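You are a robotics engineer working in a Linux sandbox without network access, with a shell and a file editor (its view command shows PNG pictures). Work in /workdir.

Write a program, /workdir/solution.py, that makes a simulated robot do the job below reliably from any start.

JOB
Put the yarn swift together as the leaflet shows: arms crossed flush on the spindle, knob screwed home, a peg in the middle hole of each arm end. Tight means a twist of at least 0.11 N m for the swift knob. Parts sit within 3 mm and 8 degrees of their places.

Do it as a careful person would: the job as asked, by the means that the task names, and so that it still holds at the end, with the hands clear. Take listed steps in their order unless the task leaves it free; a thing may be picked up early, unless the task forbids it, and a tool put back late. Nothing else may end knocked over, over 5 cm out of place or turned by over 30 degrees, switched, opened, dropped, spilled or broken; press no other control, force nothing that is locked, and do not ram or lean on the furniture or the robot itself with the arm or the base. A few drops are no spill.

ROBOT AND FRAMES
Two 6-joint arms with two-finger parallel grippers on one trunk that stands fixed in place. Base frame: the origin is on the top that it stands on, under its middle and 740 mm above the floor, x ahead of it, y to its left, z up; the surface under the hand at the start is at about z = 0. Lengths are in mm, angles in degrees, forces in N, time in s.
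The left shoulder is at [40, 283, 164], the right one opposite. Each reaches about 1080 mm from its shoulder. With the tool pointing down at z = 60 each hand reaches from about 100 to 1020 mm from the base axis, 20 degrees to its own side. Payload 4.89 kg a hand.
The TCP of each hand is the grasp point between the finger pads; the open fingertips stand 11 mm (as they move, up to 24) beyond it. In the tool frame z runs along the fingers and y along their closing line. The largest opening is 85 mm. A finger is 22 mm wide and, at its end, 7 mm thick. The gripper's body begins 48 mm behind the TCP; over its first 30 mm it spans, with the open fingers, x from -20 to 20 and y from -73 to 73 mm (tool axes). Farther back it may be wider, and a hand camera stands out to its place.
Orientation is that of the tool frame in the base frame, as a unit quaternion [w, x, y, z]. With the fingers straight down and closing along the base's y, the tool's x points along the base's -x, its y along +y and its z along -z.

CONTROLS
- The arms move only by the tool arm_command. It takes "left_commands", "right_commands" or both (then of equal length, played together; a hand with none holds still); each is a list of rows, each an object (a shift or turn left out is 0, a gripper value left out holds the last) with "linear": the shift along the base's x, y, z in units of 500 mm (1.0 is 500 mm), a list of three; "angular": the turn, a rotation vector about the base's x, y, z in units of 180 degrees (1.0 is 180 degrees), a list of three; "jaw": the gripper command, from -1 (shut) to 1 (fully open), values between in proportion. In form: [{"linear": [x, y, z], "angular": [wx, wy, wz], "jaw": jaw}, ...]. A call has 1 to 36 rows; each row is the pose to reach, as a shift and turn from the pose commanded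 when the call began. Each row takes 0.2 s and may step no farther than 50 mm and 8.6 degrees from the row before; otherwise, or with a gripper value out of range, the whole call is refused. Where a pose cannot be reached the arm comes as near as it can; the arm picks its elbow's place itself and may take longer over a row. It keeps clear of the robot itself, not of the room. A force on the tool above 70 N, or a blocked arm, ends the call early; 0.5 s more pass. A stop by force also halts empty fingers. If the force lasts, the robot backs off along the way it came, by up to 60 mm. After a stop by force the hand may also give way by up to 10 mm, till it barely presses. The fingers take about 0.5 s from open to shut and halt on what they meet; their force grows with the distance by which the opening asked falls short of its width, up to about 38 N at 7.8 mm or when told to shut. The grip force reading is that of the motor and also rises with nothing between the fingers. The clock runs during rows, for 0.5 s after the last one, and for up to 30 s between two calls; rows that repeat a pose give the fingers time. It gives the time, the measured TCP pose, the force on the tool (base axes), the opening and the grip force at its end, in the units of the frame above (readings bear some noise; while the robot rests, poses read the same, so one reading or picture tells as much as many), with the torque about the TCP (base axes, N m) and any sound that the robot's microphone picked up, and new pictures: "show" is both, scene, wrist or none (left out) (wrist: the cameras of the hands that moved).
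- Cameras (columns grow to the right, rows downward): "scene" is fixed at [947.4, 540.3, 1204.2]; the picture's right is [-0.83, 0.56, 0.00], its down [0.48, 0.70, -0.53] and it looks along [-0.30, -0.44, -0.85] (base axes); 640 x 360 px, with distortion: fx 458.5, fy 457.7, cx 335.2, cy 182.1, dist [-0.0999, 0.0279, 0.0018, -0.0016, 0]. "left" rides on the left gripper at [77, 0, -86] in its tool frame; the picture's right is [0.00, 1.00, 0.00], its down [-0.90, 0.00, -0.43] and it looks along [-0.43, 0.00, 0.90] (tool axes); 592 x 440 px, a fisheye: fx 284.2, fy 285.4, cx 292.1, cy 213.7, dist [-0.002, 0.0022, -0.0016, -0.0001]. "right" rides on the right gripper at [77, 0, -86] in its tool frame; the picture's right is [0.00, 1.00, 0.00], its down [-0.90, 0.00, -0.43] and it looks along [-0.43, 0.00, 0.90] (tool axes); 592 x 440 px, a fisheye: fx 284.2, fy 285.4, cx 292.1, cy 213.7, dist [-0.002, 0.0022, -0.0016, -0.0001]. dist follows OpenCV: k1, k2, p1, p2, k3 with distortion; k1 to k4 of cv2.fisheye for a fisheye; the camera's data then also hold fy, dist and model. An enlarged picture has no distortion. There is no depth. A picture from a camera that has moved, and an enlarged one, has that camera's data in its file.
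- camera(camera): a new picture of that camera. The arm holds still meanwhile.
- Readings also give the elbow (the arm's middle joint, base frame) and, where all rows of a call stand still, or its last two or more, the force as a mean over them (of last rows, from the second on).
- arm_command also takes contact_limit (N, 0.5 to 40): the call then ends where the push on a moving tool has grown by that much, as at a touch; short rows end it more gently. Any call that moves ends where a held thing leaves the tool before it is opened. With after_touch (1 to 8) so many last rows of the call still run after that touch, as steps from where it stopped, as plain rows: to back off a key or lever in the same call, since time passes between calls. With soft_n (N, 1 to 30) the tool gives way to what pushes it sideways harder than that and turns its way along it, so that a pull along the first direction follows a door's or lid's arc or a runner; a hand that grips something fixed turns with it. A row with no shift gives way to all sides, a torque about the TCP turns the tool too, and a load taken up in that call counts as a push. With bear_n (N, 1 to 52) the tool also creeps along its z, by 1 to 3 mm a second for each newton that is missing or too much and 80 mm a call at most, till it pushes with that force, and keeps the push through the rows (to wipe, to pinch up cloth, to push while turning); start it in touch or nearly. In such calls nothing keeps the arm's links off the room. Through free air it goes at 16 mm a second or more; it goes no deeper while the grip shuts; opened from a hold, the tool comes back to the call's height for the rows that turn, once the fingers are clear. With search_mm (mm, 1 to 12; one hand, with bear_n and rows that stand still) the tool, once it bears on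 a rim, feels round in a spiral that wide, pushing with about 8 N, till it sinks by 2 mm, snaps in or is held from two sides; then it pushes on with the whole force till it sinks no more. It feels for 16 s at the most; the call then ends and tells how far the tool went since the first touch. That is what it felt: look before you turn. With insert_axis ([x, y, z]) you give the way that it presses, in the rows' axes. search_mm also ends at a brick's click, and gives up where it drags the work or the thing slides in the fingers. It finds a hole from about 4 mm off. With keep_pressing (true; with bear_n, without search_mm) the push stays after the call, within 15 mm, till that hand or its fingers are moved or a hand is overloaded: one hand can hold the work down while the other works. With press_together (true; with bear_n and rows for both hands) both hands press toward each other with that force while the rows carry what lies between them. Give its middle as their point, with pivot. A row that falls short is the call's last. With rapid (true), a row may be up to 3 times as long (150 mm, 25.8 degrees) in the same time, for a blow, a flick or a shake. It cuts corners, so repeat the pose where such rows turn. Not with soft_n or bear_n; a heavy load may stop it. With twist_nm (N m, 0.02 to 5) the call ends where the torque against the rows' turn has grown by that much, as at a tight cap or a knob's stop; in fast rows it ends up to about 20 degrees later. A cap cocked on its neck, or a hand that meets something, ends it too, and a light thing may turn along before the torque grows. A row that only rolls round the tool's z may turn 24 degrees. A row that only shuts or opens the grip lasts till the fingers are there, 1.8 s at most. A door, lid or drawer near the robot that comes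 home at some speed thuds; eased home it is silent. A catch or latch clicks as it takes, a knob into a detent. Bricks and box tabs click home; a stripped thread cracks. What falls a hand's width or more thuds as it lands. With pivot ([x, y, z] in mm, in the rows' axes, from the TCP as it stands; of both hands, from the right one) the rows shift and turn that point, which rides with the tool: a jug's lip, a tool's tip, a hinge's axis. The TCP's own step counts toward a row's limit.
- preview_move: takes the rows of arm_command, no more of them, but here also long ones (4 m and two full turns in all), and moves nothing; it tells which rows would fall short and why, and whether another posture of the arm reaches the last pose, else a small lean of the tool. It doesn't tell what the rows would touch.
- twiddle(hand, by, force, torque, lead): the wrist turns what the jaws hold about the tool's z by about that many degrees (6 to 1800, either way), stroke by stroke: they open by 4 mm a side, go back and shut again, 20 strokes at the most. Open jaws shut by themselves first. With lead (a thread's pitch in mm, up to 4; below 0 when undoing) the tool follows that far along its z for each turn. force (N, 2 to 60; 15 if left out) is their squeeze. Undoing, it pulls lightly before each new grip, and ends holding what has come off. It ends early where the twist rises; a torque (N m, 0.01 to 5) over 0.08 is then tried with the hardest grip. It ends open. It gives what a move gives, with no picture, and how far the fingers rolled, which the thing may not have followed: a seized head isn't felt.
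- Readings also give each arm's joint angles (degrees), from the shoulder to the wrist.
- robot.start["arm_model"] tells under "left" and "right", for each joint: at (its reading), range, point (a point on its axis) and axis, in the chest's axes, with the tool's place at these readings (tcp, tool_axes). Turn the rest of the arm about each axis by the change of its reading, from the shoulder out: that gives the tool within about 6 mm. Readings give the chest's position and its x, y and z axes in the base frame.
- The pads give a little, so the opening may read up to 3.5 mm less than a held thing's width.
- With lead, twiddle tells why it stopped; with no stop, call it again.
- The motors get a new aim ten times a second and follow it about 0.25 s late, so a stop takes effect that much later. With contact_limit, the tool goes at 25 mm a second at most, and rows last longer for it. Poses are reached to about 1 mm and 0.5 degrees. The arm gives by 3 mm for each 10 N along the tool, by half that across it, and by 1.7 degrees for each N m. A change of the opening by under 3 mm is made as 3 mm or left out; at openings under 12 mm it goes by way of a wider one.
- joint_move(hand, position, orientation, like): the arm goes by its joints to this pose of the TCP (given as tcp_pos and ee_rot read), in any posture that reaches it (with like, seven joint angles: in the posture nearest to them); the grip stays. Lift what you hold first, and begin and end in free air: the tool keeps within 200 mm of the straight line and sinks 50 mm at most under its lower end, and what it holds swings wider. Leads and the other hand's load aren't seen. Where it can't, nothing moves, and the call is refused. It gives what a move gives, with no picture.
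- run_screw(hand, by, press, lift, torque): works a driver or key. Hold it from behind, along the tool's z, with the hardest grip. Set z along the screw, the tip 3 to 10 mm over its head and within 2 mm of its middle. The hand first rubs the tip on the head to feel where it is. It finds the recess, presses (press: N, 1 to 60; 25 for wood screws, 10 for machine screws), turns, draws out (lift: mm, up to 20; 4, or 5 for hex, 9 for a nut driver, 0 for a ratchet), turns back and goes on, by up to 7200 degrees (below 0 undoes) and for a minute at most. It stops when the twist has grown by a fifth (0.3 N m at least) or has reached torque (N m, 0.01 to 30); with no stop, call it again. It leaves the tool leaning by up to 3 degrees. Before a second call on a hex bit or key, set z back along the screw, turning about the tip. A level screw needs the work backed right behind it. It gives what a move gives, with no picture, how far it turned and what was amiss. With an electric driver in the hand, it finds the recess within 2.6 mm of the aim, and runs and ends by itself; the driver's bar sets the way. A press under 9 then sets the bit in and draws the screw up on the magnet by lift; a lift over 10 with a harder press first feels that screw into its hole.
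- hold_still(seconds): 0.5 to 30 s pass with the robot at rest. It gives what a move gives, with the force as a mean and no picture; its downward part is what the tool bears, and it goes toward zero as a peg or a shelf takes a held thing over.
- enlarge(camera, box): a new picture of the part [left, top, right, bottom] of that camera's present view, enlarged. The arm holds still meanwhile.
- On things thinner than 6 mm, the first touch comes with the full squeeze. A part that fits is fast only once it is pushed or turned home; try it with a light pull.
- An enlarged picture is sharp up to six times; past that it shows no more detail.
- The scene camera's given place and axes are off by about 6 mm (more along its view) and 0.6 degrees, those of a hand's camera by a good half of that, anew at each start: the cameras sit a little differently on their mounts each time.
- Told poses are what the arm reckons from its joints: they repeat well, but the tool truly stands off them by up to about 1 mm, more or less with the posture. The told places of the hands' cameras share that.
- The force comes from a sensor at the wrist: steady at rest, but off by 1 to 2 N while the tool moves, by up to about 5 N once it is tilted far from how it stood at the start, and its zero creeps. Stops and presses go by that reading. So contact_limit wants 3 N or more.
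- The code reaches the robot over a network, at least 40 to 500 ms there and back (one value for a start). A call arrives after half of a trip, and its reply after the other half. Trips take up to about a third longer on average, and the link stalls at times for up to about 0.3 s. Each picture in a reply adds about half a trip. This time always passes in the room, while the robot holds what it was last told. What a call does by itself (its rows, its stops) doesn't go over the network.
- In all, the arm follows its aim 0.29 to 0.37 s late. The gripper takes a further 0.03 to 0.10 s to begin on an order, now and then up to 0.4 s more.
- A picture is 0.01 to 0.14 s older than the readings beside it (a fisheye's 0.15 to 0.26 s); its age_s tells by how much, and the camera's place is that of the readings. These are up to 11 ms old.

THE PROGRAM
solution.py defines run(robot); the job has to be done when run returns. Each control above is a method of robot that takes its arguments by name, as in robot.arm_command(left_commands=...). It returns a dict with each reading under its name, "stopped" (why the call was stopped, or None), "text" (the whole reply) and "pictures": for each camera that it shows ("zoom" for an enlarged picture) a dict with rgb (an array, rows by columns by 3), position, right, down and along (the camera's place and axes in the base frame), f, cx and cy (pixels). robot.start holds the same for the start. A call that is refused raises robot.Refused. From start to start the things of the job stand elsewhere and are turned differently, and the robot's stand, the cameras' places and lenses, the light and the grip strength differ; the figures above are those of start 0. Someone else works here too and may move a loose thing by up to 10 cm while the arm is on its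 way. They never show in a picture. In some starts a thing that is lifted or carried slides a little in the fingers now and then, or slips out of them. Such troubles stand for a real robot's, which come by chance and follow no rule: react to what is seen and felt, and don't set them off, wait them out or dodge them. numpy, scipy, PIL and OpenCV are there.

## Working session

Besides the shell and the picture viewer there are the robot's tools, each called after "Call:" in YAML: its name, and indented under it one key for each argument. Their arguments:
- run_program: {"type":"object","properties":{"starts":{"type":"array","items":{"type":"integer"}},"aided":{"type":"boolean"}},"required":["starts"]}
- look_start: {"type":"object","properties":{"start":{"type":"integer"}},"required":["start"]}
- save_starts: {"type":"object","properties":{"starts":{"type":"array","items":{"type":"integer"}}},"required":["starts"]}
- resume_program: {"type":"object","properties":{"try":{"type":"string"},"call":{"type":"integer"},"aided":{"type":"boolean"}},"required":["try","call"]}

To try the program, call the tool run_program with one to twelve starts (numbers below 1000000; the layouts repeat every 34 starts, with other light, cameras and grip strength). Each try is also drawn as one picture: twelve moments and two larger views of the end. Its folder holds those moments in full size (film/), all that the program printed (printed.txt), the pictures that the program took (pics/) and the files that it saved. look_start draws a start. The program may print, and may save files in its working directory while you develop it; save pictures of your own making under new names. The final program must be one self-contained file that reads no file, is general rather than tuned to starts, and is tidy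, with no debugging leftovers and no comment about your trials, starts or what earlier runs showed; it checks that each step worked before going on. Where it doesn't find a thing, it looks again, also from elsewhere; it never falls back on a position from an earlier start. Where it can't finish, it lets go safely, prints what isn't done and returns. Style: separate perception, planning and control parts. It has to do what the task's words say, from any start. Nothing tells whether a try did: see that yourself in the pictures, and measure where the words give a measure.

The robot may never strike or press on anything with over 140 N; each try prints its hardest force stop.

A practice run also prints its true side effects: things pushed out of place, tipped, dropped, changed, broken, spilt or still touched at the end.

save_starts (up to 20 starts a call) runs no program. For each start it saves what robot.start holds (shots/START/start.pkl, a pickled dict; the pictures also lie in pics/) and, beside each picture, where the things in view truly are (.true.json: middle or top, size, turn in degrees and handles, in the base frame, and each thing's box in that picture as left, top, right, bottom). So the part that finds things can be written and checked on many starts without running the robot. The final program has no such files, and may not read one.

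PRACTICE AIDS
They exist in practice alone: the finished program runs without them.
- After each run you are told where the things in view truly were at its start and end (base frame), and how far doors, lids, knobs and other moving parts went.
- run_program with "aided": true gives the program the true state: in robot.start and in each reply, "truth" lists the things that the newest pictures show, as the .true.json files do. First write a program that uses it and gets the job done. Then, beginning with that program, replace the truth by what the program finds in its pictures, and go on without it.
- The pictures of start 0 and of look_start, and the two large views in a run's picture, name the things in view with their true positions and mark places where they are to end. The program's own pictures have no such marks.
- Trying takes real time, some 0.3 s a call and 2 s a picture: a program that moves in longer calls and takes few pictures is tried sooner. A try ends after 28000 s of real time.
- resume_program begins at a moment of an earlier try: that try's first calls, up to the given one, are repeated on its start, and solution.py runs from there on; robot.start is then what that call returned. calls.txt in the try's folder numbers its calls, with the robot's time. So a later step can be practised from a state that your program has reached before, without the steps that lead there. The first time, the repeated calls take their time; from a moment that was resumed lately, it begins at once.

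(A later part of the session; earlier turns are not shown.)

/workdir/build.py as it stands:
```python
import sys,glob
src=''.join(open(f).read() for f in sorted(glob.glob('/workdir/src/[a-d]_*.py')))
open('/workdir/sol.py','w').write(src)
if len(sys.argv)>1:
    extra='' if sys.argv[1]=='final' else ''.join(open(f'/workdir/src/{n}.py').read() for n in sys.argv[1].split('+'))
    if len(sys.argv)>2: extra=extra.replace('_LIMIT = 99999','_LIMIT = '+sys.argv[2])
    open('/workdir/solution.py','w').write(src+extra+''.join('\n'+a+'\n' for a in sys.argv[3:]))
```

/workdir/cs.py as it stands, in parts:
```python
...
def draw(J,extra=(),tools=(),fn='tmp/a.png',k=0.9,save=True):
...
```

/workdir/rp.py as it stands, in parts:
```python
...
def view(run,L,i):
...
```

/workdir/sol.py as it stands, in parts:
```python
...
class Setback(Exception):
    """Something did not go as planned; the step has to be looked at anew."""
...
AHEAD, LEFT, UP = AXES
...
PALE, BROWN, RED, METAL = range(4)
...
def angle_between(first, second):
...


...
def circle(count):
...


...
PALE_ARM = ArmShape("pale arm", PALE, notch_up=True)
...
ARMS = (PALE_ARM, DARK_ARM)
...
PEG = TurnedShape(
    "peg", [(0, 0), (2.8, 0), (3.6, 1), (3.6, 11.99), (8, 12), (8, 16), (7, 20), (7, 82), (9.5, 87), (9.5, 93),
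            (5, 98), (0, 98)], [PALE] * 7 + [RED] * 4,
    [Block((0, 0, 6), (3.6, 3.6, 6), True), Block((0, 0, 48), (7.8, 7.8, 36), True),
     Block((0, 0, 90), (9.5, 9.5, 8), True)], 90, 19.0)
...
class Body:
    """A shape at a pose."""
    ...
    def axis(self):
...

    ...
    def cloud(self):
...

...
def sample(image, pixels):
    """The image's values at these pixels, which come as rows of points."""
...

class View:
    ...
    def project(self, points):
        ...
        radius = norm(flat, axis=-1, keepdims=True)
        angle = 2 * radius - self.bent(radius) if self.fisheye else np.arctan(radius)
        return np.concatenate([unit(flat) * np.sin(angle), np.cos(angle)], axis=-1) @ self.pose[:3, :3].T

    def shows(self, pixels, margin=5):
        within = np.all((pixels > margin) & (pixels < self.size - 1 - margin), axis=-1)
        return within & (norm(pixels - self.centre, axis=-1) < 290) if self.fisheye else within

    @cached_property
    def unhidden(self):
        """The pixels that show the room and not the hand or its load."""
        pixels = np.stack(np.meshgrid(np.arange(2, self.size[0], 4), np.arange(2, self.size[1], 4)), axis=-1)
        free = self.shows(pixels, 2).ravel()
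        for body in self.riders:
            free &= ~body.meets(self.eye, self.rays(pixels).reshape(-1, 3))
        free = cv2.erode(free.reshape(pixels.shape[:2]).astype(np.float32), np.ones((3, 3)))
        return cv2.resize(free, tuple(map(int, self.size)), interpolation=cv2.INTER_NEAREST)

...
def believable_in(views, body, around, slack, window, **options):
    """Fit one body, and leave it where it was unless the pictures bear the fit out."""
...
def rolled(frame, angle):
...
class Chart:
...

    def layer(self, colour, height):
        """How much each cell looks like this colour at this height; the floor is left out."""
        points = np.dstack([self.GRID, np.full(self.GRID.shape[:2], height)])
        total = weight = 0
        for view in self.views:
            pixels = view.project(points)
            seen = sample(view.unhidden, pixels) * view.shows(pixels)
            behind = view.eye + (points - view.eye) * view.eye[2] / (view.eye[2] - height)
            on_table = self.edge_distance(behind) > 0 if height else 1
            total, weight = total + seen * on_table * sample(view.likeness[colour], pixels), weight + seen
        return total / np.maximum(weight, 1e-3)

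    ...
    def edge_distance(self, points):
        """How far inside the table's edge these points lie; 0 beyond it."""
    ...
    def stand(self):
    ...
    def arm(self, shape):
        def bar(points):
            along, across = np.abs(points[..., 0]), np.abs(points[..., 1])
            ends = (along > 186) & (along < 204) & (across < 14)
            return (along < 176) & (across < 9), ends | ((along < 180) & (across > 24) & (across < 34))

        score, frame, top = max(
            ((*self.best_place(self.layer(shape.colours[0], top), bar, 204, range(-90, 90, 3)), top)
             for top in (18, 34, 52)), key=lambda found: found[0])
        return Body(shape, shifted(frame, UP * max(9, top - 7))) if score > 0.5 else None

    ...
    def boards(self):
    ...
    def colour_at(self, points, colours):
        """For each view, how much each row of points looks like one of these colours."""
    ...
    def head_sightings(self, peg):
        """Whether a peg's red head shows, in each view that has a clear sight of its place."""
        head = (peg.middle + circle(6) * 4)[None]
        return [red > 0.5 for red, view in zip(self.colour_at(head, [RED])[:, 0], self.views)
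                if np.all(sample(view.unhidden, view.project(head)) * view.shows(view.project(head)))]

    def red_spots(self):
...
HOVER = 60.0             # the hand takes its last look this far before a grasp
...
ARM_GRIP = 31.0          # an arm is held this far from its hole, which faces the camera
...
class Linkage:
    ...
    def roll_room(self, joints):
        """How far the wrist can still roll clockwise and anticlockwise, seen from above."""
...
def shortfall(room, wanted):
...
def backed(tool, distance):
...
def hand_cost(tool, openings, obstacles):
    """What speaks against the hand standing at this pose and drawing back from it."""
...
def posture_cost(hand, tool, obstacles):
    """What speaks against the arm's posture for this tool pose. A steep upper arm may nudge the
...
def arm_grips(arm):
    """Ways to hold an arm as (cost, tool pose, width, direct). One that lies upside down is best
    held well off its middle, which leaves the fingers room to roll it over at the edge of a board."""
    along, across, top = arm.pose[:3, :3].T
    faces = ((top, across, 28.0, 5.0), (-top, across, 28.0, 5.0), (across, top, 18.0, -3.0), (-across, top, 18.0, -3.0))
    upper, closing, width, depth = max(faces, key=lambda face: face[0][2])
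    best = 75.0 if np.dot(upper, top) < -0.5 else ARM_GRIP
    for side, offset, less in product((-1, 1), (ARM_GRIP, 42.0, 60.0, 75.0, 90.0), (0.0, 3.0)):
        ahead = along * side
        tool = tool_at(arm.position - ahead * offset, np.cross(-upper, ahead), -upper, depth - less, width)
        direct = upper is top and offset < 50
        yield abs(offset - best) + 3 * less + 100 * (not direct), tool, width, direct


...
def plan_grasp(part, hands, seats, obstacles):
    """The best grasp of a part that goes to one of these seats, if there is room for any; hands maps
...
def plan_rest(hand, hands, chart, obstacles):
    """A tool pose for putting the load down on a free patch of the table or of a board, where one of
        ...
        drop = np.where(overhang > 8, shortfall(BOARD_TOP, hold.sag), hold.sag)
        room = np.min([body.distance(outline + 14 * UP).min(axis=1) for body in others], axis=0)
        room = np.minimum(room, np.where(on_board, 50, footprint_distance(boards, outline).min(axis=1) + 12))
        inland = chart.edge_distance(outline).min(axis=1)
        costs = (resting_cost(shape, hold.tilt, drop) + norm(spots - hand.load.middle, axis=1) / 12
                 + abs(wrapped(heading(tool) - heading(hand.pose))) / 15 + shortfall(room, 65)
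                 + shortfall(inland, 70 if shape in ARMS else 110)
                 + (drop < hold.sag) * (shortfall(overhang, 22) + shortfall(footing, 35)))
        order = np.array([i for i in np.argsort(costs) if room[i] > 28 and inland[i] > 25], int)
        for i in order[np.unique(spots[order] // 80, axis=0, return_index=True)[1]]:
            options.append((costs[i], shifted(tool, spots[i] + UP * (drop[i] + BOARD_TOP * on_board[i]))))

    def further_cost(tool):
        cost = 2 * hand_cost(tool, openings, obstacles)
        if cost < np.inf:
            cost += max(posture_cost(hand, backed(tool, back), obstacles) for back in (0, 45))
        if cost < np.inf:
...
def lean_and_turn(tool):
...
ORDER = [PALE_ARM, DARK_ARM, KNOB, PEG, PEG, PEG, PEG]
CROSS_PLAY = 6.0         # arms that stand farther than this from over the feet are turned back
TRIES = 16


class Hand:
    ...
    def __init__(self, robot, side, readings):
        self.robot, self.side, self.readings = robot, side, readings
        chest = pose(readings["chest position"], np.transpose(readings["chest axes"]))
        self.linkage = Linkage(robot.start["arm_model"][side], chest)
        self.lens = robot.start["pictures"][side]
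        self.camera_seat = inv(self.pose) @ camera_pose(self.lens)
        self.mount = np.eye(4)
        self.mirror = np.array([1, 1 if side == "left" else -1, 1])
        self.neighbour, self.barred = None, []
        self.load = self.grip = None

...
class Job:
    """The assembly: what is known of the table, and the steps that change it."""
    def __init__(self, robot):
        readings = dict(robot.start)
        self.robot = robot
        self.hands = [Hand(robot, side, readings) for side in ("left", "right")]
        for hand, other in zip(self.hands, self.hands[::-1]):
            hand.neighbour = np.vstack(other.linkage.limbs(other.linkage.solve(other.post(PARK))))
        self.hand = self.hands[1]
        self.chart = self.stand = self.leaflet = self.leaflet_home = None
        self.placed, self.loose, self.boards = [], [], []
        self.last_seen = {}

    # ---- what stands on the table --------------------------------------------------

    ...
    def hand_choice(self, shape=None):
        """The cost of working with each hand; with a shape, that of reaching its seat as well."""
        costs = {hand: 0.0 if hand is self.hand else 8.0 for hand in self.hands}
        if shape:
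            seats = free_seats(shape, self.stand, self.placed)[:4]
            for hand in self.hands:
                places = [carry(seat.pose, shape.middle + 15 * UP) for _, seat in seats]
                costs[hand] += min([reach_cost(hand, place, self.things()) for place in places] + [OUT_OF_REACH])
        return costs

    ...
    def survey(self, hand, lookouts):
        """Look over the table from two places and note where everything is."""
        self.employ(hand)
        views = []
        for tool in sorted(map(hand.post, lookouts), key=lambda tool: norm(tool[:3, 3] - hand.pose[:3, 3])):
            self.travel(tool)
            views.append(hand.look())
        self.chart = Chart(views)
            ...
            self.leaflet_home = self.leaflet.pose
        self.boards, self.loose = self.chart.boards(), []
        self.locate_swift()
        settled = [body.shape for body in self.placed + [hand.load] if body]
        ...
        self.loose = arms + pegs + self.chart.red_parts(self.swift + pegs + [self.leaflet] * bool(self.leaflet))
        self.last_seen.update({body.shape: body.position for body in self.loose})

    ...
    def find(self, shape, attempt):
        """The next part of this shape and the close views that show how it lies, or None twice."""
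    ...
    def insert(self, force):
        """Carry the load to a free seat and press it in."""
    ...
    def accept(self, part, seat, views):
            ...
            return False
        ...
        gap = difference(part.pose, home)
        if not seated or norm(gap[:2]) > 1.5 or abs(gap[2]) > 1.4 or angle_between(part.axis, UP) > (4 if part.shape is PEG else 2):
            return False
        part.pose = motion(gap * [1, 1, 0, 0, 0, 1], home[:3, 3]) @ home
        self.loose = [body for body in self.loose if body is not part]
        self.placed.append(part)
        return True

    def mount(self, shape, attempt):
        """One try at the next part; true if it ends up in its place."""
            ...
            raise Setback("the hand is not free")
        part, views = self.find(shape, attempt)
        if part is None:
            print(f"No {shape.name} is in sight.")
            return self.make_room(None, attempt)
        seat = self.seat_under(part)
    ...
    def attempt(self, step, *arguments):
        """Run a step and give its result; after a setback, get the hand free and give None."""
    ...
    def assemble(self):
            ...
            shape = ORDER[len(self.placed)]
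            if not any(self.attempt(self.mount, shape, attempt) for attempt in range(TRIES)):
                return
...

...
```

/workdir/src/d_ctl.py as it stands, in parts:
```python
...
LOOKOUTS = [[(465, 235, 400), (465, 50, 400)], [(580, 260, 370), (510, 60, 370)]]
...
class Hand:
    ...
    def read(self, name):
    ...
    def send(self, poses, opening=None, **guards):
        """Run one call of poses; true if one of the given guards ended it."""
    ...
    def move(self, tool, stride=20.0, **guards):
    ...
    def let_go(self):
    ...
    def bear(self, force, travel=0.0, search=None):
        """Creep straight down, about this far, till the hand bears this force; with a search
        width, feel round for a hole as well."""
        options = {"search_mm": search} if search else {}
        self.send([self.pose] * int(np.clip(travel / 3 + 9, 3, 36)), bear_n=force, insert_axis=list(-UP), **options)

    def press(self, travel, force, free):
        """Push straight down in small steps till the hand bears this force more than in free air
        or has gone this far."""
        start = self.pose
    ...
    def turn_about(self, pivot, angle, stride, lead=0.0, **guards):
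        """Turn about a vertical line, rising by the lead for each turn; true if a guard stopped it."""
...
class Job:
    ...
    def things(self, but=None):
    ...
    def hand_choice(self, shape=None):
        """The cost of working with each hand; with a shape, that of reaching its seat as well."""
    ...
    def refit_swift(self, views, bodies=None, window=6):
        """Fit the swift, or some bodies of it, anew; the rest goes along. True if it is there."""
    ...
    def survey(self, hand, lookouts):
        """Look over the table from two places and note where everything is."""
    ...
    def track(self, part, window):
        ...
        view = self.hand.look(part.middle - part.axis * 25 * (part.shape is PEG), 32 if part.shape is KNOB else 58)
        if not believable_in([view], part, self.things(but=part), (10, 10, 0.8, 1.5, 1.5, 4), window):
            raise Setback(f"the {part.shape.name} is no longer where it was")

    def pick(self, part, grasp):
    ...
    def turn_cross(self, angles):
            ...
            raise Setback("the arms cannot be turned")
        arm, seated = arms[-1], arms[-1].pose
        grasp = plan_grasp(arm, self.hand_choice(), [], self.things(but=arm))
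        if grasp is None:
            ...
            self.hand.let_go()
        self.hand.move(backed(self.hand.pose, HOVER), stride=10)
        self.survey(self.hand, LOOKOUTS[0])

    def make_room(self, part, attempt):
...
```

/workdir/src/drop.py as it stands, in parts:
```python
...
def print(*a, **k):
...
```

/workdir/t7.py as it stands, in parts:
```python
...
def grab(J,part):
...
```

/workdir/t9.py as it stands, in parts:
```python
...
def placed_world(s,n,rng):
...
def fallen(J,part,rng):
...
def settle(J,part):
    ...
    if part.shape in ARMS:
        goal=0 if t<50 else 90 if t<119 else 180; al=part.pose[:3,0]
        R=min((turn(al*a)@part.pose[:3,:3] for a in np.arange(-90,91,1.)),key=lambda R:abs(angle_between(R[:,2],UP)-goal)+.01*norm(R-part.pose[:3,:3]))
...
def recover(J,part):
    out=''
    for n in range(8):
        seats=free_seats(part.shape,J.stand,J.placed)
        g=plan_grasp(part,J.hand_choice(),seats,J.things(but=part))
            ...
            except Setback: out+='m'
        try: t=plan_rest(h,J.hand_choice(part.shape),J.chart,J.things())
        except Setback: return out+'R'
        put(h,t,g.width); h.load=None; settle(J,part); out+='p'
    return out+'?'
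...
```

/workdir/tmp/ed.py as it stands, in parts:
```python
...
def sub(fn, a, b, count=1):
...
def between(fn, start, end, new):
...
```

```bash
cd /workdir && cat tmp/ed.py && cat > tmp/e30.py <<'E'
from ed import *
sub(D,'''        """Creep straight down, about this far, till the hand bears this force; with a search
        width, feel round for a hole as well."""
        options = {"search_mm": search} if search else {}
        self.send([self.pose] * int(np.clip(travel / 3 + 9, 3, 36)), bear_n=force, insert_axis=list(-UP), **options)
''','''        """Creep straight down, about this far, till the hand bears this force; with a search
        width, feel round for a hole as well."""
        options = {"search_mm": search} if search else {}
        for rows in (int(travel / 3) + 9, 9, 9):
            self.send([self.pose] * min(rows, 36), bear_n=force, insert_axis=list(-UP), **options)
            if search or self.read("contact_force")[2] > 0.8 * force - 0.8:
                return
''')
sub(D,'''        if not believable_in([view], part, self.things(but=part), (10, 10, 0.8, 1.5, 1.5, 4), window):
            raise Setback(f"the {part.shape.name} is no longer where it was")
''','''        if not (self.refit_swift([view], window=window) if part in self.placed
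                else believable_in([view], part, self.things(but=part), (10, 10, 0.8, 1.5, 1.5, 4), window)):
            raise Setback(f"the {part.shape.name} is no longer where it was")
''')
between(D,'''        arm, seated = arms[-1], arms[-1].pose
''','''        self.hand.move(backed(self.hand.pose, HOVER), stride=10)
        self.survey(self.hand, LOOKOUTS[0])
''','''        grasp = plan_grasp(arms[-1], self.hand_choice(), [], self.things(but=arms[-1]))
        if grasp is None:
            raise Setback("there is no room to take hold of the arms")
        self.pick(arms[-1], grasp)
        self.hand.load = None
        try:
            clockwise, anticlockwise = self.hand.linkage.roll_room(self.hand.joints)
            self.hand.turn_about(self.stand.position, np.clip(angles[0], 7 - clockwise, anticlockwise - 7), 4.0,
                                 contact_limit=8)
        finally:
            self.hand.let_go()
''')
sub(B,'''    def layer(self, colour, height):
        """How much each cell looks like this colour at this height; the floor is left out."""''','''    def layer(self, colour, height, floor=0.0):
        """How much each cell looks like this colour at this height. The floor looks like wood, so
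        cells that are seen against it get the given value."""''')
sub(B,'''            on_table = self.edge_distance(behind) > 0 if height else 1
            total, weight = total + seen * on_table * sample(view.likeness[colour], pixels), weight + seen
''','''            on_table = self.edge_distance(behind) > 0 if height else True
            total, weight = total + seen * np.where(on_table, sample(view.likeness[colour], pixels), floor), weight + seen
''')
sub(B,"self.layer(shape.colours[0], top), bar","self.layer(shape.colours[0], top, 0.5), bar")
sub(B,'''    @cached_property
    def likeness(self):''','''    def commands(self, points):
        """Whether there is a clear sight of all these points."""
        pixels = self.project(points)[None]
        return np.all(sample(self.unhidden, pixels) * self.shows(pixels))

    @cached_property
    def likeness(self):''')
sub(B,'''        head = (peg.middle + circle(6) * 4)[None]
        return [red > 0.5 for red, view in zip(self.colour_at(head, [RED])[:, 0], self.views)
                if np.all(sample(view.unhidden, view.project(head)) * view.shows(view.project(head)))]
''','''        head = peg.middle + circle(6) * 4
        return [red > 0.5 for red, view in zip(self.colour_at(head[None], [RED])[:, 0], self.views) if view.commands(head)]
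''')
sub(C,"if room[i] > 28 and inland[i] > 25], int)","if room[i] > 28 and (inland[i] > 25 or shape in ARMS)], int)")
E
cd tmp && python3 e30.py && cd .. && grep -n "def turn_cross" -A22 src/d_ctl.py
```

```text
import re
def sub(fn, a, b, count=1):
    s=open(fn).read()
    assert s.count(a)>=1, (fn, a[:60])
    assert count!=1 or s.count(a)==1, ('multi', fn, a[:60])
    open(fn,'w').write(s.replace(a,b))
def between(fn, start, end, new):
    s=open(fn).read()
    assert s.count(start)==1, ('start', s.count(start), start)
    i=s.index(start); j=s.index(end, i+len(start)) if end else len(s)
    open(fn,'w').write(s[:i]+new+s[j:])
A,B,C,D,H=['/workdir/src/'+n for n in ('a_model.py','b_see.py','c_plan.py','d_ctl.py','hook.py')]
350:    def turn_cross(self, angles):
351-        """Turn the arms on the spindle by the first of these angles that there is room for."""
352-        arms, around = self.placed[:2], self.loose + [self.leaflet] * bool(self.leaflet)
353-        angles = [angle for angle in angles if arms and sweeps_clear(self.stand, arms, angle, around)]
354-        if not angles:
355-            raise Setback("the arms cannot be turned")
356-        grasp = plan_grasp(arms[-1], self.hand_choice(), [], self.things(but=arms[-1]))
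357-        if grasp is None:
358-            raise Setback("there is no room to take hold of the arms")
359-        self.pick(arms[-1], grasp)
360-        self.hand.load = None
361-        try:
362-            clockwise, anticlockwise = self.hand.linkage.roll_room(self.hand.joints)
363-            self.hand.turn_about(self.stand.position, np.clip(angles[0], 7 - clockwise, anticlockwise - 7), 4.0,
364-                                 contact_limit=8)
365-        finally:
366-            self.hand.let_go()
367-        self.hand.move(backed(self.hand.pose, HOVER), stride=10)
368-        self.survey(self.hand, LOOKOUTS[0])
369-
370-    def make_room(self, part, attempt):
371-        """Get a hemmed-in or unseen part into the open: draw it out, or turn the arms away from over it."""
372-        drag = part and plan_drag(part, self.hand_choice(), self.things(but=part))
```

```bash
cd /workdir && cat > tmp/e31.py <<'E'
from ed import *
sub(D,'''TRIES = 16
''','''TRIES = 16               # at each part
SEARCHES = 4             # of the whole table, before a part counts as lost
''')
sub(D,'''        self.last_seen = {}

''','''        self.last_seen, self.handled, self.vain_searches = {}, None, 0

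''')
sub(D,'''        self.boards, self.loose = self.chart.boards(), []
''','''        unseen = [body for body in self.loose if body.shape not in ARMS and body is not self.handled
                  and not all(view.commands(body.middle + 12 * circle(6)) for view in views)]
        self.boards, self.loose = self.chart.boards(), []
''')
sub(D,'''        self.last_seen.update(''','''        self.loose += [body for body in unseen if all(norm(body.middle - other.middle) > 25 for other in self.loose)]
        self.last_seen.update(''')
sub(D,'''        """Look over the table from two places and note where everything is."""''','''        """Look over the table from two places and note where everything is. Small parts that are
        out of sight from there are kept in mind."""''')
sub(D,'''        part, views = self.find(shape, attempt)
        if part is None:
''','''        part, views = self.find(shape, attempt)
        self.handled, self.vain_searches = part, 0 if part else self.vain_searches + 1
        if part is None:
''')
sub(D,'''            if not any(self.attempt(self.mount, shape, attempt) for attempt in range(TRIES)):''','''            if not any(self.attempt(self.mount, shape, attempt) for attempt in range(TRIES) if self.vain_searches < SEARCHES):''')
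sub(D,'''        if not seated or norm(gap[:2]) > 1.5 or abs(gap[2]) > 1.4 or angle_between(part.axis, UP) > (4 if part.shape is PEG else 2):
''','''        upright = angle_between(part.axis, UP) < (4 if part.shape is PEG else 2)
        if not (seated and upright and norm(gap[:2]) < 1.5 and -1.6 < gap[2] < 1.1):
''')
E
cd tmp && python3 e31.py && cd .. && for r in runs/019* runs/020* runs/022*; do grep -B1 "accept:" $r/trace.txt | grep -A1 -E "fit: (knob|pale arm|dark arm)x1" | grep -v '^--' | paste - - | sed -E 's/ *fit: (.).*\[ *[-0-9.]+ +[-0-9.]+ +([-0-9.]+) *\] h.*accept: (.).*/\1\2\3/' | tr '\n' ' '; done; echo
python3 - <<'E'
s=open('/workdir/t9.py').read()
s=s.replace("goal=0 if t<50","t+=2*max(0,part.cloud[:,2].min()-z0-.5)*(t>95)+0; goal=0 if t<50")
open('/workdir/t9.py','w').write(s)
E
cat > t10.py <<'E'
"""upside-down arms in every layout"""
from t9 import *
for s in range(int(sys.argv[1]),34,2):
  out=[]
  for n in (0,1):
    rng=np.random.default_rng(s); J=placed_world(s,n,rng); shape=ORDER[n]
    part=[b for b in J.loose if b.shape is shape][0]; src=part.pose
    while True:
        part.pose=src; fallen(J,part,rng)
        if part.axis[2]<-.9: break
    out.append(recover(J,part))
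  print(s,*out,end=' | ',flush=True)
E
(timeout 560 python3 t10.py 0 > tmp/o0.txt 2>&1 &) ; sleep 2; timeout 560 python3 t10.py 1 > tmp/o1.txt 2>&1; cat tmp/o0.txt tmp/o1.txt
```

```text
p41.86T d41.26T k51.24T p41.29T p41.74T d40.71T k50.82T p41.06T d41.57T k51.6T p41.45T d40.47T k51.57T p41.69T d41.39T k51.T p41.67T d41.05T k50.91T p41.31T p41.93T d41.44T k50.97T p40.8T d41.33T k51.04T p41.76T d40.92T p41.1T d41.T k50.91T p41.51T d41.17T k51.4T p41.11F p40.99F p41.77T d41.07T k50.72T p41.38T d41.5T k50.88T p41.18T d40.86T k51.16T p41.83T d41.02T k51.42T p41.74T d41.78T k50.81T d41.F d40.99F p41.26T d41.45T k50.92T p41.94T d41.4T k51.05T 
0 ppM ppM | 2 pppppppp? ppM | 4 ppM ppM | 6 ppM ppM | 8 ppM ppM | 10 ppM ppM | 12 ppM ppM | 14 ppM ppM | 16 pppppppp? ppM | 18 ppM ppM | 20 ppM ppM | 22 ppM ppM | 24 ppM ppM | 26 pppppppp? ppM | 28 ppM ppM | 30 ppM ppM | 32 ppM ppM | 1 ppM ppM | 3 ppM ppM | 5 ppM ppM | 7 ppM ppM | 9 ppM ppM | 11 ppM ppM | 13 ppM ppM | 15 ppM ppM | 17 ppM ppM | 19 ppM ppM | 21 ppM ppM | 23 ppM ppM | 25 ppM ppM | 27 ppM ppM | 29 pppppppp? ppM | 31 ppM ppM | 
```

```bash
cd /workdir && cat > tmp/e32.py <<'E'
from ed import *
sub(D,'''        upright = angle_between(part.axis, UP) < (4 if part.shape is PEG else 2)
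        if not (seated and upright and norm(gap[:2]) < 1.5 and -1.6 < gap[2] < 1.1):
''','''        high, tilt = (1.1, 4) if part.shape is PEG else (1.5, 2)
        if not (seated and norm(gap[:2]) < 1.5 and -1.6 < gap[2] < high and angle_between(part.axis, UP) < tilt):
''')
E
cd tmp; python3 e32.py; cd ..; cat > tmp/u5.py <<'E'
import sys; sys.path.insert(0,'/workdir')
import os; os.chdir('/workdir')
from cs import *
from t9 import *
ims=[]
for s in (2,16,26,29):
    rng=np.random.default_rng(s); J=placed_world(s,0,rng)
    part=[b for b in J.loose if b.shape is PALE_ARM][0]; src=part.pose
    while True:
        part.pose=src; fallen(J,part,rng)
        if part.axis[2]<-.9: break
    g,_=grab(J,part); h=J.hand
    ch=S.cheapest
    def spy(options,fc,usual=0):
        for c,t in sorted(options,key=lambda p:p[0])[:14]:
            op=(h.opening,h.opening+11)
            if c<400: print(s,h.side,round(c),t[:3,3].round(),lean_and_turn(t)[0].round(),round(lean_and_turn(t)[1]),np.round(hand_cost(t,op,J.things())),np.round([posture_cost(h,backed(t,b),J.things()) for b in (0,45)]),np.round(fc(t)))
        return ch(options,fc,usual)
    S.cheapest=spy
    t=plan_rest(h,J.hand_choice(PALE_ARM),J.chart,J.things()); S.cheapest=ch
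    ims.append(draw(J,[Body(PALE_ARM,t@h.grip)],[t],k=.55,save=False))
cv2.imwrite('tmp/a.png',np.vstack([np.hstack(ims[:2]),np.hstack(ims[2:])]))
E
python3 tmp/u5.py
```

```text
2 left 142 [ 289. -287.   41.] [-67. -18.   0.] -165 inf [inf inf] inf
2 left 146 [ 290. -317.   41.] [69. -0.  0.] 180 inf [inf inf] inf
2 left 148 [ 290. -283.   41.] [-69.   0.   0.] 180 12.0 [inf inf] inf
2 left 151 [ 289. -287.   42.] [-64. -17.   0.] -165 inf [inf inf] inf
2 left 157 [ 290. -283.   42.] [-66.   0.   0.] 180 7.0 [inf inf] inf
2 left 176 [ 278. -340.   41.] [67. 18. -0.] -165 55.0 [inf inf] inf
2 left 182 [ 690. -263.   41.] [-69.  -0.   0.] 0 2.0 [inf inf] inf
2 left 183 [ 690. -297.   41.] [69. -0.  0.] 0 46.0 [inf inf] inf
2 left 193 [ 690. -297.   42.] [66. -0.  0.] 0 41.0 [inf inf] inf
2 left 198 [ 711. -287.   41.] [-67.  18.   0.] -15 2.0 [inf inf] inf
2 left 211 [ 702. -320.   41.] [ 67. -18.   0.] -15 70.0 [inf inf] inf
2 left 220 [ 703. -320.   42.] [ 64. -17.   0.] -15 63.0 [inf inf] inf
2 left 241 [491. 140.  41.] [60. 35. -0.] -150 inf [inf inf] inf
16 right 131 [ 325. -283.   41.] [-69.   0.   0.] 180 22.0 [inf 42.] inf
16 right 137 [ 305. -283.   41.] [-69.   0.   0.] 180 inf [inf inf] inf
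16 right 140 [ 325. -283.   42.] [-66.   0.   0.] 180 16.0 [inf 24.] inf
16 right 142 [ 303. -303.   41.] [-67. -18.   0.] -165 inf [inf inf] inf
16 right 146 [ 305. -283.   42.] [-66.   0.   0.] 180 inf [inf inf] inf
16 right 147 [ 305. -317.   41.] [69. -0.  0.] 180 inf [123.  73.] inf
16 right 149 [ 323. -297.   41.] [ 67. -18.   0.] 165 91.0 [inf inf] inf
16 right 152 [ 303. -303.   42.] [-64. -17.   0.] -165 inf [inf inf] inf
16 right 192 [ 717. -343.   41.] [-67.  18.   0.] -15 2.0 [inf inf] inf
16 right 198 [ 697. -323.   41.] [-67.  18.   0.] -15 2.0 [inf inf] inf
16 right 199 [ 715. -323.   41.] [-69.  -0.   0.] 0 2.0 [inf inf] inf
16 right 203 [ 695. -337.   41.] [69. -0.  0.] 0 inf [inf  4.] inf
16 right 203 [ 695. -303.   41.] [-69.  -0.   0.] 0 2.0 [inf inf] inf
16 right 204 [ 697. -343.   41.] [-67.  18.   0.] -15 2.0 [inf inf] inf
26 right 132 [577. 225.  41.] [ 0. 69. -0.] -90 2.0 [inf inf] inf
26 right 138 [583. 223.  41.] [ 18. -67.   0.] -75 inf [inf inf] inf
26 right 138 [616. 232.  41.] [-18.  67.   0.] -75 2.0 [inf inf] inf
26 right 144 [543. 225.  41.] [ -0. -69.   0.] -90 inf [inf inf] inf
26 right 147 [583. 223.  42.] [ 17. -64.   0.] -75 inf [inf inf] inf
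26 right 149 [557. 225.  41.] [ 0. 69. -0.] -90 2.0 [inf inf] inf
26 right 151 [563. 243.  41.] [ 18. -67.   0.] -75 inf [inf inf] inf
26 right 153 [543. 225.  42.] [ -0. -66.   0.] -90 inf [inf inf] inf
26 right 158 [577. 245.  41.] [ 0. 69. -0.] -90 2.0 [inf inf] inf
26 right 158 [ 286. -263.   41.] [-60. -35.   0.] -150 inf [inf inf] inf
26 right 161 [563. 243.  42.] [ 17. -64.   0.] -75 inf [inf inf] inf
26 right 164 [616. 252.  41.] [-18.  67.   0.] -75 2.0 [inf inf] inf
26 right 166 [632. 244.  41.] [-35.  60.   0.] -60 2.0 [inf inf] inf
26 right 168 [ 287. -263.   42.] [-57. -33.   0.] -150 inf [inf inf] inf
29 right 143 [517. 374.  41.] [-34.  60.   0.] 120 2.0 [inf inf] inf
29 right 146 [ 303. -303.   41.] [-67. -18.   0.] -165 inf [inf inf] inf
29 right 146 [537. 374.  41.] [-34.  60.   0.] 120 2.0 [inf inf] inf
29 right 152 [517. 373.  42.] [-33.  57.   0.] 120 0.0 [inf inf] inf
29 right 154 [537. 373.  42.] [-33.  57.   0.] 120 0.0 [inf inf] inf
29 right 155 [ 303. -303.   42.] [-64. -17.   0.] -165 inf [inf inf] inf
29 right 175 [632. 164.  41.] [-35.  60.   0.] -60 2.0 [inf inf] inf
29 right 187 [519. 365.  41.] [-49.  49.   0.] 135 2.0 [inf inf] inf
29 right 195 [519. 365.  42.] [-47.  47.   0.] 135 0.0 [inf inf] inf
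29 right 196 [ 717. -323.   41.] [-67.  18.   0.] -15 2.0 [inf inf] inf
29 right 201 [ 715. -303.   41.] [-69.  -0.   0.] 0 2.0 [inf inf] inf
29 right 202 [ 715. -337.   41.] [69. -0.  0.] 0 12.0 [inf inf] inf
29 right 206 [ 697. -323.   41.] [-67.  18.   0.] -15 2.0 [inf inf] inf
29 right 206 [519. 135.  41.] [49. 49. -0.] -135 inf [inf inf] inf
```

View /workdir/tmp/a.png

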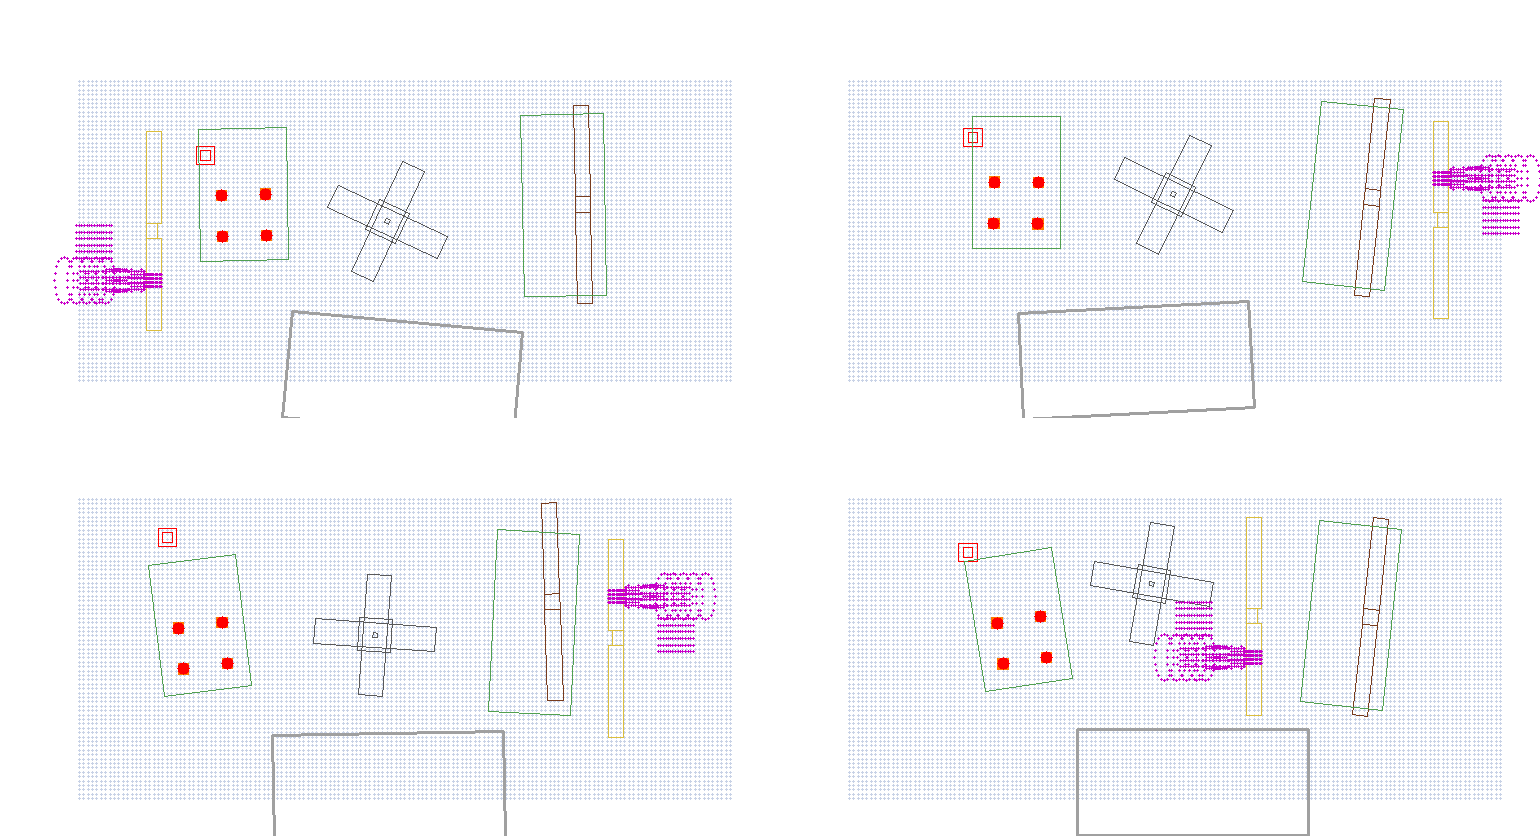

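```bash
cd /workdir && cat > tmp/e33.py <<'E'
from ed import *
sub(C,"best = 75.0 if np.dot","best = 105.0 if np.dot")
sub(C,"(ARM_GRIP, 42.0, 60.0, 75.0, 90.0)","(ARM_GRIP, 42.0, 60.0, 75.0, 90.0, 105.0)")
sub(D,'''        self.neighbour, self.barred = None, []
''','''        self.neighbour, self.barred, self.put_downs = None, [], 0
''')
sub(D,'''        """The cost of working with each hand; with a shape, that of reaching its seat as well."""
        costs = {hand: 0.0 if hand is self.hand else 8.0 for hand in self.hands}
''','''        """The cost of working with each hand; with a shape, that of reaching its seat as well. A hand
        that keeps putting the part down gives way to the other."""
        costs = {hand: 8.0 * (hand is not self.hand) + 100.0 * shortfall(2, hand.put_downs) for hand in self.hands}
''')
sub(D,'''        hand = self.hand
        tool = plan_rest(''','''        hand = self.hand
        hand.put_downs += 1
        tool = plan_rest(''')
sub(D,'''        self.placed.append(part)
''','''        self.placed.append(part)
        for hand in self.hands:
            hand.put_downs = 0
''')
E
cd tmp; python3 e33.py; cd ..; python3 - <<'E'
s=open('/workdir/t9.py').read()
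s=s.replace("        try: t=plan_rest(","        h.put_downs+=1\n        try: t=plan_rest(").replace("out+='p'","out+=h.side[0]").replace("range(8):\n        seats","range(12):\n        seats")
open('/workdir/t9.py','w').write(s)
E
(timeout 560 python3 t10.py 0 > tmp/o0.txt 2>&1 &) ; sleep 2; timeout 560 python3 t10.py 1 > tmp/o1.txt 2>&1; sleep 20; cat tmp/o0.txt tmp/o1.txt
```

```text
0 rrM rrM | 2 lllrrM rlM | 4 rrM rrM | 6 rrM rrM | 8 llM rrM | 10 rrM rrM | 12 rrM rrM | 14 rrM rrM | 16 rrM rrM | 18 rrM rrM | 20 rrM rrM | 22 rrM rrM | 24 rrM rrM | 26 rrM rrM | 28 rrM rrM | 30 rrM rrM | 32 rrM rrM | 1 rrM rrM | 3 rrM rrM | 5 rrM rrM | 7 rrM rrM | 9 rlM rlM | 11 rrM rrM | 13 rrM rrM | 15 llM rrM | 17 rrM rrM | 19 rrM rrM | 21 rrM rrM | 23 rrM rrM | 25 rrM rrM | 27 llM rlM | 29 rlM llM | 31 rrM rrM | 33 rrM rrM | 
```

```bash
cd /workdir && cat > src/roll.py <<'E'

# ---- development: turn the pale arm upside down first ----
_FLIP = [True]
_rc, _ag = resting_cost, arm_grips
def resting_cost(shape, tilt, drop): return _rc(shape, 180 - tilt if _FLIP[0] else tilt, drop)
def arm_grips(arm):
    if arm.axis[2] < -0.8 and _FLIP[0]: _FLIP[0] = False; _TR.append('FLIPPED')
    return _ag(Body(arm.shape, rolled(arm.pose, 180)) if _FLIP[0] else arm)
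_m = Job.mount
def _mnt(self, shape, attempt):
    if self.placed: raise KeyboardInterrupt
    if _FLIP[0]:
        for h in self.hands: h.put_downs = min(h.put_downs, 0) if attempt < 3 else h.put_downs
    return _m(self, shape, attempt)
Job.mount = _mnt
E
python3 build.py hook+roll 420
```

```text
(no output)
```

Call:
run_program:
  starts: [2,16,26,29,15,9]
  aided: true

```text
start 2: the program ran to its end; ended at 313 s after 128 calls; force stops 0; side effects: none; picture: runs/025_start2/film.png
truly, at the start (base frame, mm): swift stand middle [457.0, -5.0, 31.0], turned -25.0 degrees; pale arm middle [486.0, -290.0, 27.0], turned -179.0 degrees; dark arm middle [488.0, -360.0, 27.0], turned -179.0 degrees; swift peg middle [432.0, 215.0, 55.0], turned 91.0 degrees; swift peg middle [430.0, 295.0, 55.0], turned 91.0 degrees; swift peg middle [507.0, 217.0, 55.0], turned 91.0 degrees; swift peg middle [505.0, 297.0, 55.0], turned 91.0 degrees; swift knob middle [578.0, 326.0, 30.0], turned -17.0 degrees; swift peg board middle [506.0, 257.0, 9.0], turned 91.0 degrees; swift arm board middle [487.0, -325.0, 9.0], turned 91.0 degrees; swift leaflet middle [179.0, -32.0, 133.0], turned 85.0 degrees
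truly, at the end (base frame, mm): swift stand middle [457.0, -5.0, 31.0], turned -25.0 degrees; pale arm middle [105.0, 98.0, 171.0], turned 21.0 degrees; dark arm middle [488.0, -360.0, 27.0], turned -179.0 degrees; swift peg middle [432.0, 215.0, 55.0], turned 91.0 degrees; swift peg middle [430.0, 295.0, 55.0], turned 91.0 degrees; swift peg middle [507.0, 217.0, 55.0], turned 91.0 degrees; swift peg middle [505.0, 297.0, 55.0], turned 91.0 degrees; swift knob middle [578.0, 326.0, 30.0], turned -17.0 degrees
Setback: the left arm fell short of its aim
Setback: the left arm fell short of its aim
Setback: the left arm fell short of its aim
Setback: the left arm fell short of its aim
No pale arm is in sight.
Setback: the arms cannot be turned
No pale arm is in sight.
Setback: the arms cannot be turned
No pale arm is in sight.
Setback: the arms cannot be turned
No pale arm is in sight.
Setback: the arms cannot be turned
Not done: pale arm, dark arm, knob, peg, peg, peg, peg
real 350s cpu 67s calls 129 ['10.0] the left upper arm leant on something, up to 4 N chest']

start 16: the program ran to its end; ended at 321 s after 162 calls; force stops 0; side effects: none; picture: runs/025_start16/film.png
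truly, at the start (base frame, mm): swift stand middle [506.0, -34.0, 31.0], turned 154.0 degrees; pale arm middle [508.0, -325.0, 27.0], turned 174.0 degrees; dark arm middle [501.0, -395.0, 27.0], turned 174.0 degrees; swift peg middle [453.0, 213.0, 55.0], turned 90.0 degrees; swift peg middle [454.0, 293.0, 55.0], turned 90.0 degrees; swift peg middle [528.0, 212.0, 55.0], turned 90.0 degrees; swift peg middle [529.0, 292.0, 55.0], turned 90.0 degrees; swift knob middle [610.0, 331.0, 30.0], turned 145.0 degrees; swift peg board middle [529.0, 252.0, 9.0], turned 90.0 degrees; swift arm board middle [504.0, -360.0, 9.0], turned 84.0 degrees; swift leaflet middle [205.0, 34.0, 133.0], turned 93.0 degrees
truly, at the end (base frame, mm): swift stand middle [506.0, -34.0, 31.0], turned 154.0 degrees; pale arm middle [506.0, -35.0, 41.0], turned 153.0 degrees; dark arm middle [501.0, -395.0, 27.0], turned 174.0 degrees; swift peg middle [453.0, 213.0, 55.0], turned 90.0 degrees; swift peg middle [454.0, 293.0, 55.0], turned 90.0 degrees; swift peg middle [528.0, 212.0, 55.0], turned 90.0 degrees; swift peg middle [529.0, 292.0, 55.0], turned 90.0 degrees; swift knob middle [610.0, 331.0, 30.0], turned 145.0 degrees; swift peg board middle [529.0, 252.0, 9.0], turned 90.0 degrees; swift arm board middle [504.0, -360.0, 9.0], turned 84.0 degrees; swift leaflet middle [205.0, 34.0, 133.0], turned 93.0 degrees
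limit
real 375s cpu 59s calls 163

start 26: the program ran to its end; ended at 642 s after 288 calls; force stops 0; side effects: none; picture: runs/025_start26/film.png
truly, at the start (base frame, mm): swift stand middle [465.0, 18.0, 31.0], turned 176.0 degrees; pale arm middle [490.0, -236.0, 27.0], turned 177.0 degrees; dark arm middle [526.0, -304.0, 27.0], turned 2.0 degrees; swift peg middle [414.0, 286.0, 55.0], turned 97.0 degrees; swift peg middle [404.0, 366.0, 55.0], turned 97.0 degrees; swift peg middle [488.0, 296.0, 55.0], turned 97.0 degrees; swift peg middle [478.0, 375.0, 55.0], turned 97.0 degrees; swift knob middle [642.0, 396.0, 12.0], turned -77.0 degrees; swift peg board middle [483.0, 336.0, 9.0], turned 97.0 degrees; swift arm board middle [488.0, -271.0, 9.0], turned 87.0 degrees; swift leaflet middle [190.0, -7.0, 133.0], turned 91.0 degrees
truly, at the end (base frame, mm): swift stand middle [465.0, 18.0, 31.0], turned 176.0 degrees; pale arm middle [465.0, 17.0, 41.0], turned 11.0 degrees; dark arm middle [526.0, -304.0, 27.0], turned 2.0 degrees; swift peg middle [414.0, 286.0, 55.0], turned 97.0 degrees; swift peg middle [404.0, 366.0, 55.0], turned 97.0 degrees; swift peg middle [488.0, 296.0, 55.0], turned 97.0 degrees; swift peg middle [478.0, 375.0, 55.0], turned 97.0 degrees; swift knob middle [642.0, 396.0, 12.0], turned -77.0 degrees; swift leaflet middle [212.0, 67.0, 133.0], turned 74.0 degrees; swift arm board middle [488.0, -271.0, 9.0], turned 87.0 degrees; swift peg board middle [483.0, 336.0, 9.0], turned 97.0 degrees
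Setback: the right arm fell short of its aim
Setback: the right arm fell short of its aim
Setback: the pale arm slipped out of the fingers
limit
real 794s cpu 134s calls 289 ['0.0] the right upper arm leant on something, up to 5 N chest', '40.0] the left upper arm leant on something, up to 4 N chest']

start 29: the program ran to its end; ended at 753 s after 286 calls; force stops 0; side effects: none; picture: runs/025_start29/film.png
truly, at the start (base frame, mm): swift stand middle [558.0, 6.0, 31.0], turned -100.0 degrees; pale arm middle [505.0, -322.0, 27.0], turned 174.0 degrees; dark arm middle [498.0, -392.0, 27.0], turned 174.0 degrees; swift peg middle [425.0, 197.0, 55.0], turned 99.0 degrees; swift peg middle [413.0, 276.0, 55.0], turned 99.0 degrees; swift peg middle [499.0, 208.0, 55.0], turned 99.0 degrees; swift peg middle [487.0, 287.0, 55.0], turned 99.0 degrees; swift knob middle [615.0, 340.0, 14.0], turned 83.0 degrees; swift peg board middle [493.0, 248.0, 9.0], turned 99.0 degrees; swift arm board middle [501.0, -357.0, 9.0], turned 84.0 degrees
truly, at the end (base frame, mm): swift stand middle [558.0, 6.0, 31.0], turned -100.0 degrees; pale arm middle [505.0, -322.0, 27.0], turned 174.0 degrees; dark arm middle [498.0, -392.0, 27.0], turned 174.0 degrees; swift peg middle [425.0, 197.0, 55.0], turned 99.0 degrees; swift peg middle [413.0, 276.0, 55.0], turned 99.0 degrees; swift peg middle [499.0, 208.0, 55.0], turned 99.0 degrees; swift peg middle [487.0, 287.0, 55.0], turned 99.0 degrees; swift knob middle [615.0, 340.0, 14.0], turned 83.0 degrees
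Setback: the pale arm is no longer where it was
Setback: the pale arm is no longer where it was
Setback: the pale arm is no longer where it was
Setback: the pale arm is no longer where it was
Setback: the pale arm is no longer where it was
Setback: the pale arm is no longer where it was
Setback: the pale arm is no longer where it was
Setback: the pale arm is no longer where it was
Setback: the pale arm is no longer where it was
Setback: the pale arm is no longer where it was
Setback: the pale arm is no longer where it was
Setback: the pale arm is no longer where it was
Setback: the pale arm is no longer where it was
Setback: the pale arm is no longer where it was
Setback: the pale arm is no longer where it was
Setback: the pale arm is no longer where it was
Not done: pale arm, dark arm, knob, peg, peg, peg, peg
real 633s cpu 80s calls 287

start 15: the program ran to its end; ended at 328 s after 160 calls; force stops 0; side effects: none; picture: runs/025_start15/film.png
truly, at the start (base frame, mm): swift stand middle [506.0, -23.0, 31.0], turned -131.0 degrees; pale arm middle [494.0, -273.0, 27.0], turned -175.0 degrees; dark arm middle [500.0, -343.0, 27.0], turned -175.0 degrees; swift peg middle [433.0, 221.0, 55.0], turned 101.0 degrees; swift peg middle [419.0, 299.0, 55.0], turned 101.0 degrees; swift peg middle [507.0, 234.0, 55.0], turned 101.0 degrees; swift peg middle [492.0, 313.0, 55.0], turned 101.0 degrees; swift knob middle [660.0, 375.0, 12.0], turned -82.0 degrees; swift arm board middle [497.0, -308.0, 9.0], turned 95.0 degrees; swift peg board middle [500.0, 274.0, 9.0], turned 101.0 degrees
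truly, at the end (base frame, mm): swift stand middle [505.0, -24.0, 31.0], turned -131.0 degrees; pale arm middle [506.0, -24.0, 41.0], turned -131.0 degrees; dark arm middle [500.0, -343.0, 27.0], turned -175.0 degrees; swift peg middle [433.0, 221.0, 55.0], turned 101.0 degrees; swift peg middle [419.0, 299.0, 55.0], turned 101.0 degrees; swift peg middle [507.0, 234.0, 55.0], turned 101.0 degrees; swift peg middle [492.0, 313.0, 55.0], turned 101.0 degrees; swift knob middle [660.0, 375.0, 12.0], turned -82.0 degrees; swift peg board middle [500.0, 274.0, 9.0], turned 101.0 degrees; swift leaflet middle [201.0, -15.0, 133.0], turned 90.0 degrees; swift arm board middle [497.0, -308.0, 9.0], turned 95.0 degrees
limit
real 379s cpu 59s calls 161

start 9: the program ran to its end; ended at 390 s after 167 calls; force stops 0; side effects: none; picture: runs/025_start9/film.png
truly, at the start (base frame, mm): swift stand middle [521.0, -69.0, 31.0], turned 9.0 degrees; pale arm middle [454.0, -389.0, 27.0], turned 176.0 degrees; dark arm middle [447.0, -477.0, 27.0], turned -177.0 degrees; swift peg middle [384.0, 141.0, 55.0], turned 104.0 degrees; swift peg middle [365.0, 219.0, 55.0], turned 104.0 degrees; swift peg middle [457.0, 159.0, 55.0], turned 104.0 degrees; swift peg middle [438.0, 237.0, 55.0], turned 104.0 degrees; swift knob middle [524.0, 165.0, 30.0], turned -73.0 degrees; swift leaflet middle [173.0, -110.0, 133.0], turned 90.0 degrees; swift peg board middle [447.0, 198.0, 9.0], turned 104.0 degrees; swift arm board middle [452.0, -424.0, 9.0], turned 86.0 degrees
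truly, at the end (base frame, mm): swift stand middle [522.0, -68.0, 31.0], turned 9.0 degrees; pale arm middle [523.0, -68.0, 41.0], turned -172.0 degrees; dark arm middle [446.0, -477.0, 27.0], turned -177.0 degrees; swift peg middle [384.0, 141.0, 55.0], turned 104.0 degrees; swift peg middle [365.0, 219.0, 55.0], turned 104.0 degrees; swift peg middle [457.0, 159.0, 55.0], turned 104.0 degrees; swift peg middle [438.0, 237.0, 55.0], turned 104.0 degrees; swift knob middle [524.0, 165.0, 30.0], turned -73.0 degrees; swift peg board middle [447.0, 198.0, 9.0], turned 104.0 degrees; swift leaflet middle [244.0, -127.0, 133.0], turned 107.0 degrees; swift arm board middle [452.0, -423.0, 9.0], turned 86.0 degrees
limit
real 453s cpu 69s calls 168 ['0.0] the right upper arm leant on something, up to 4 N chest']
```

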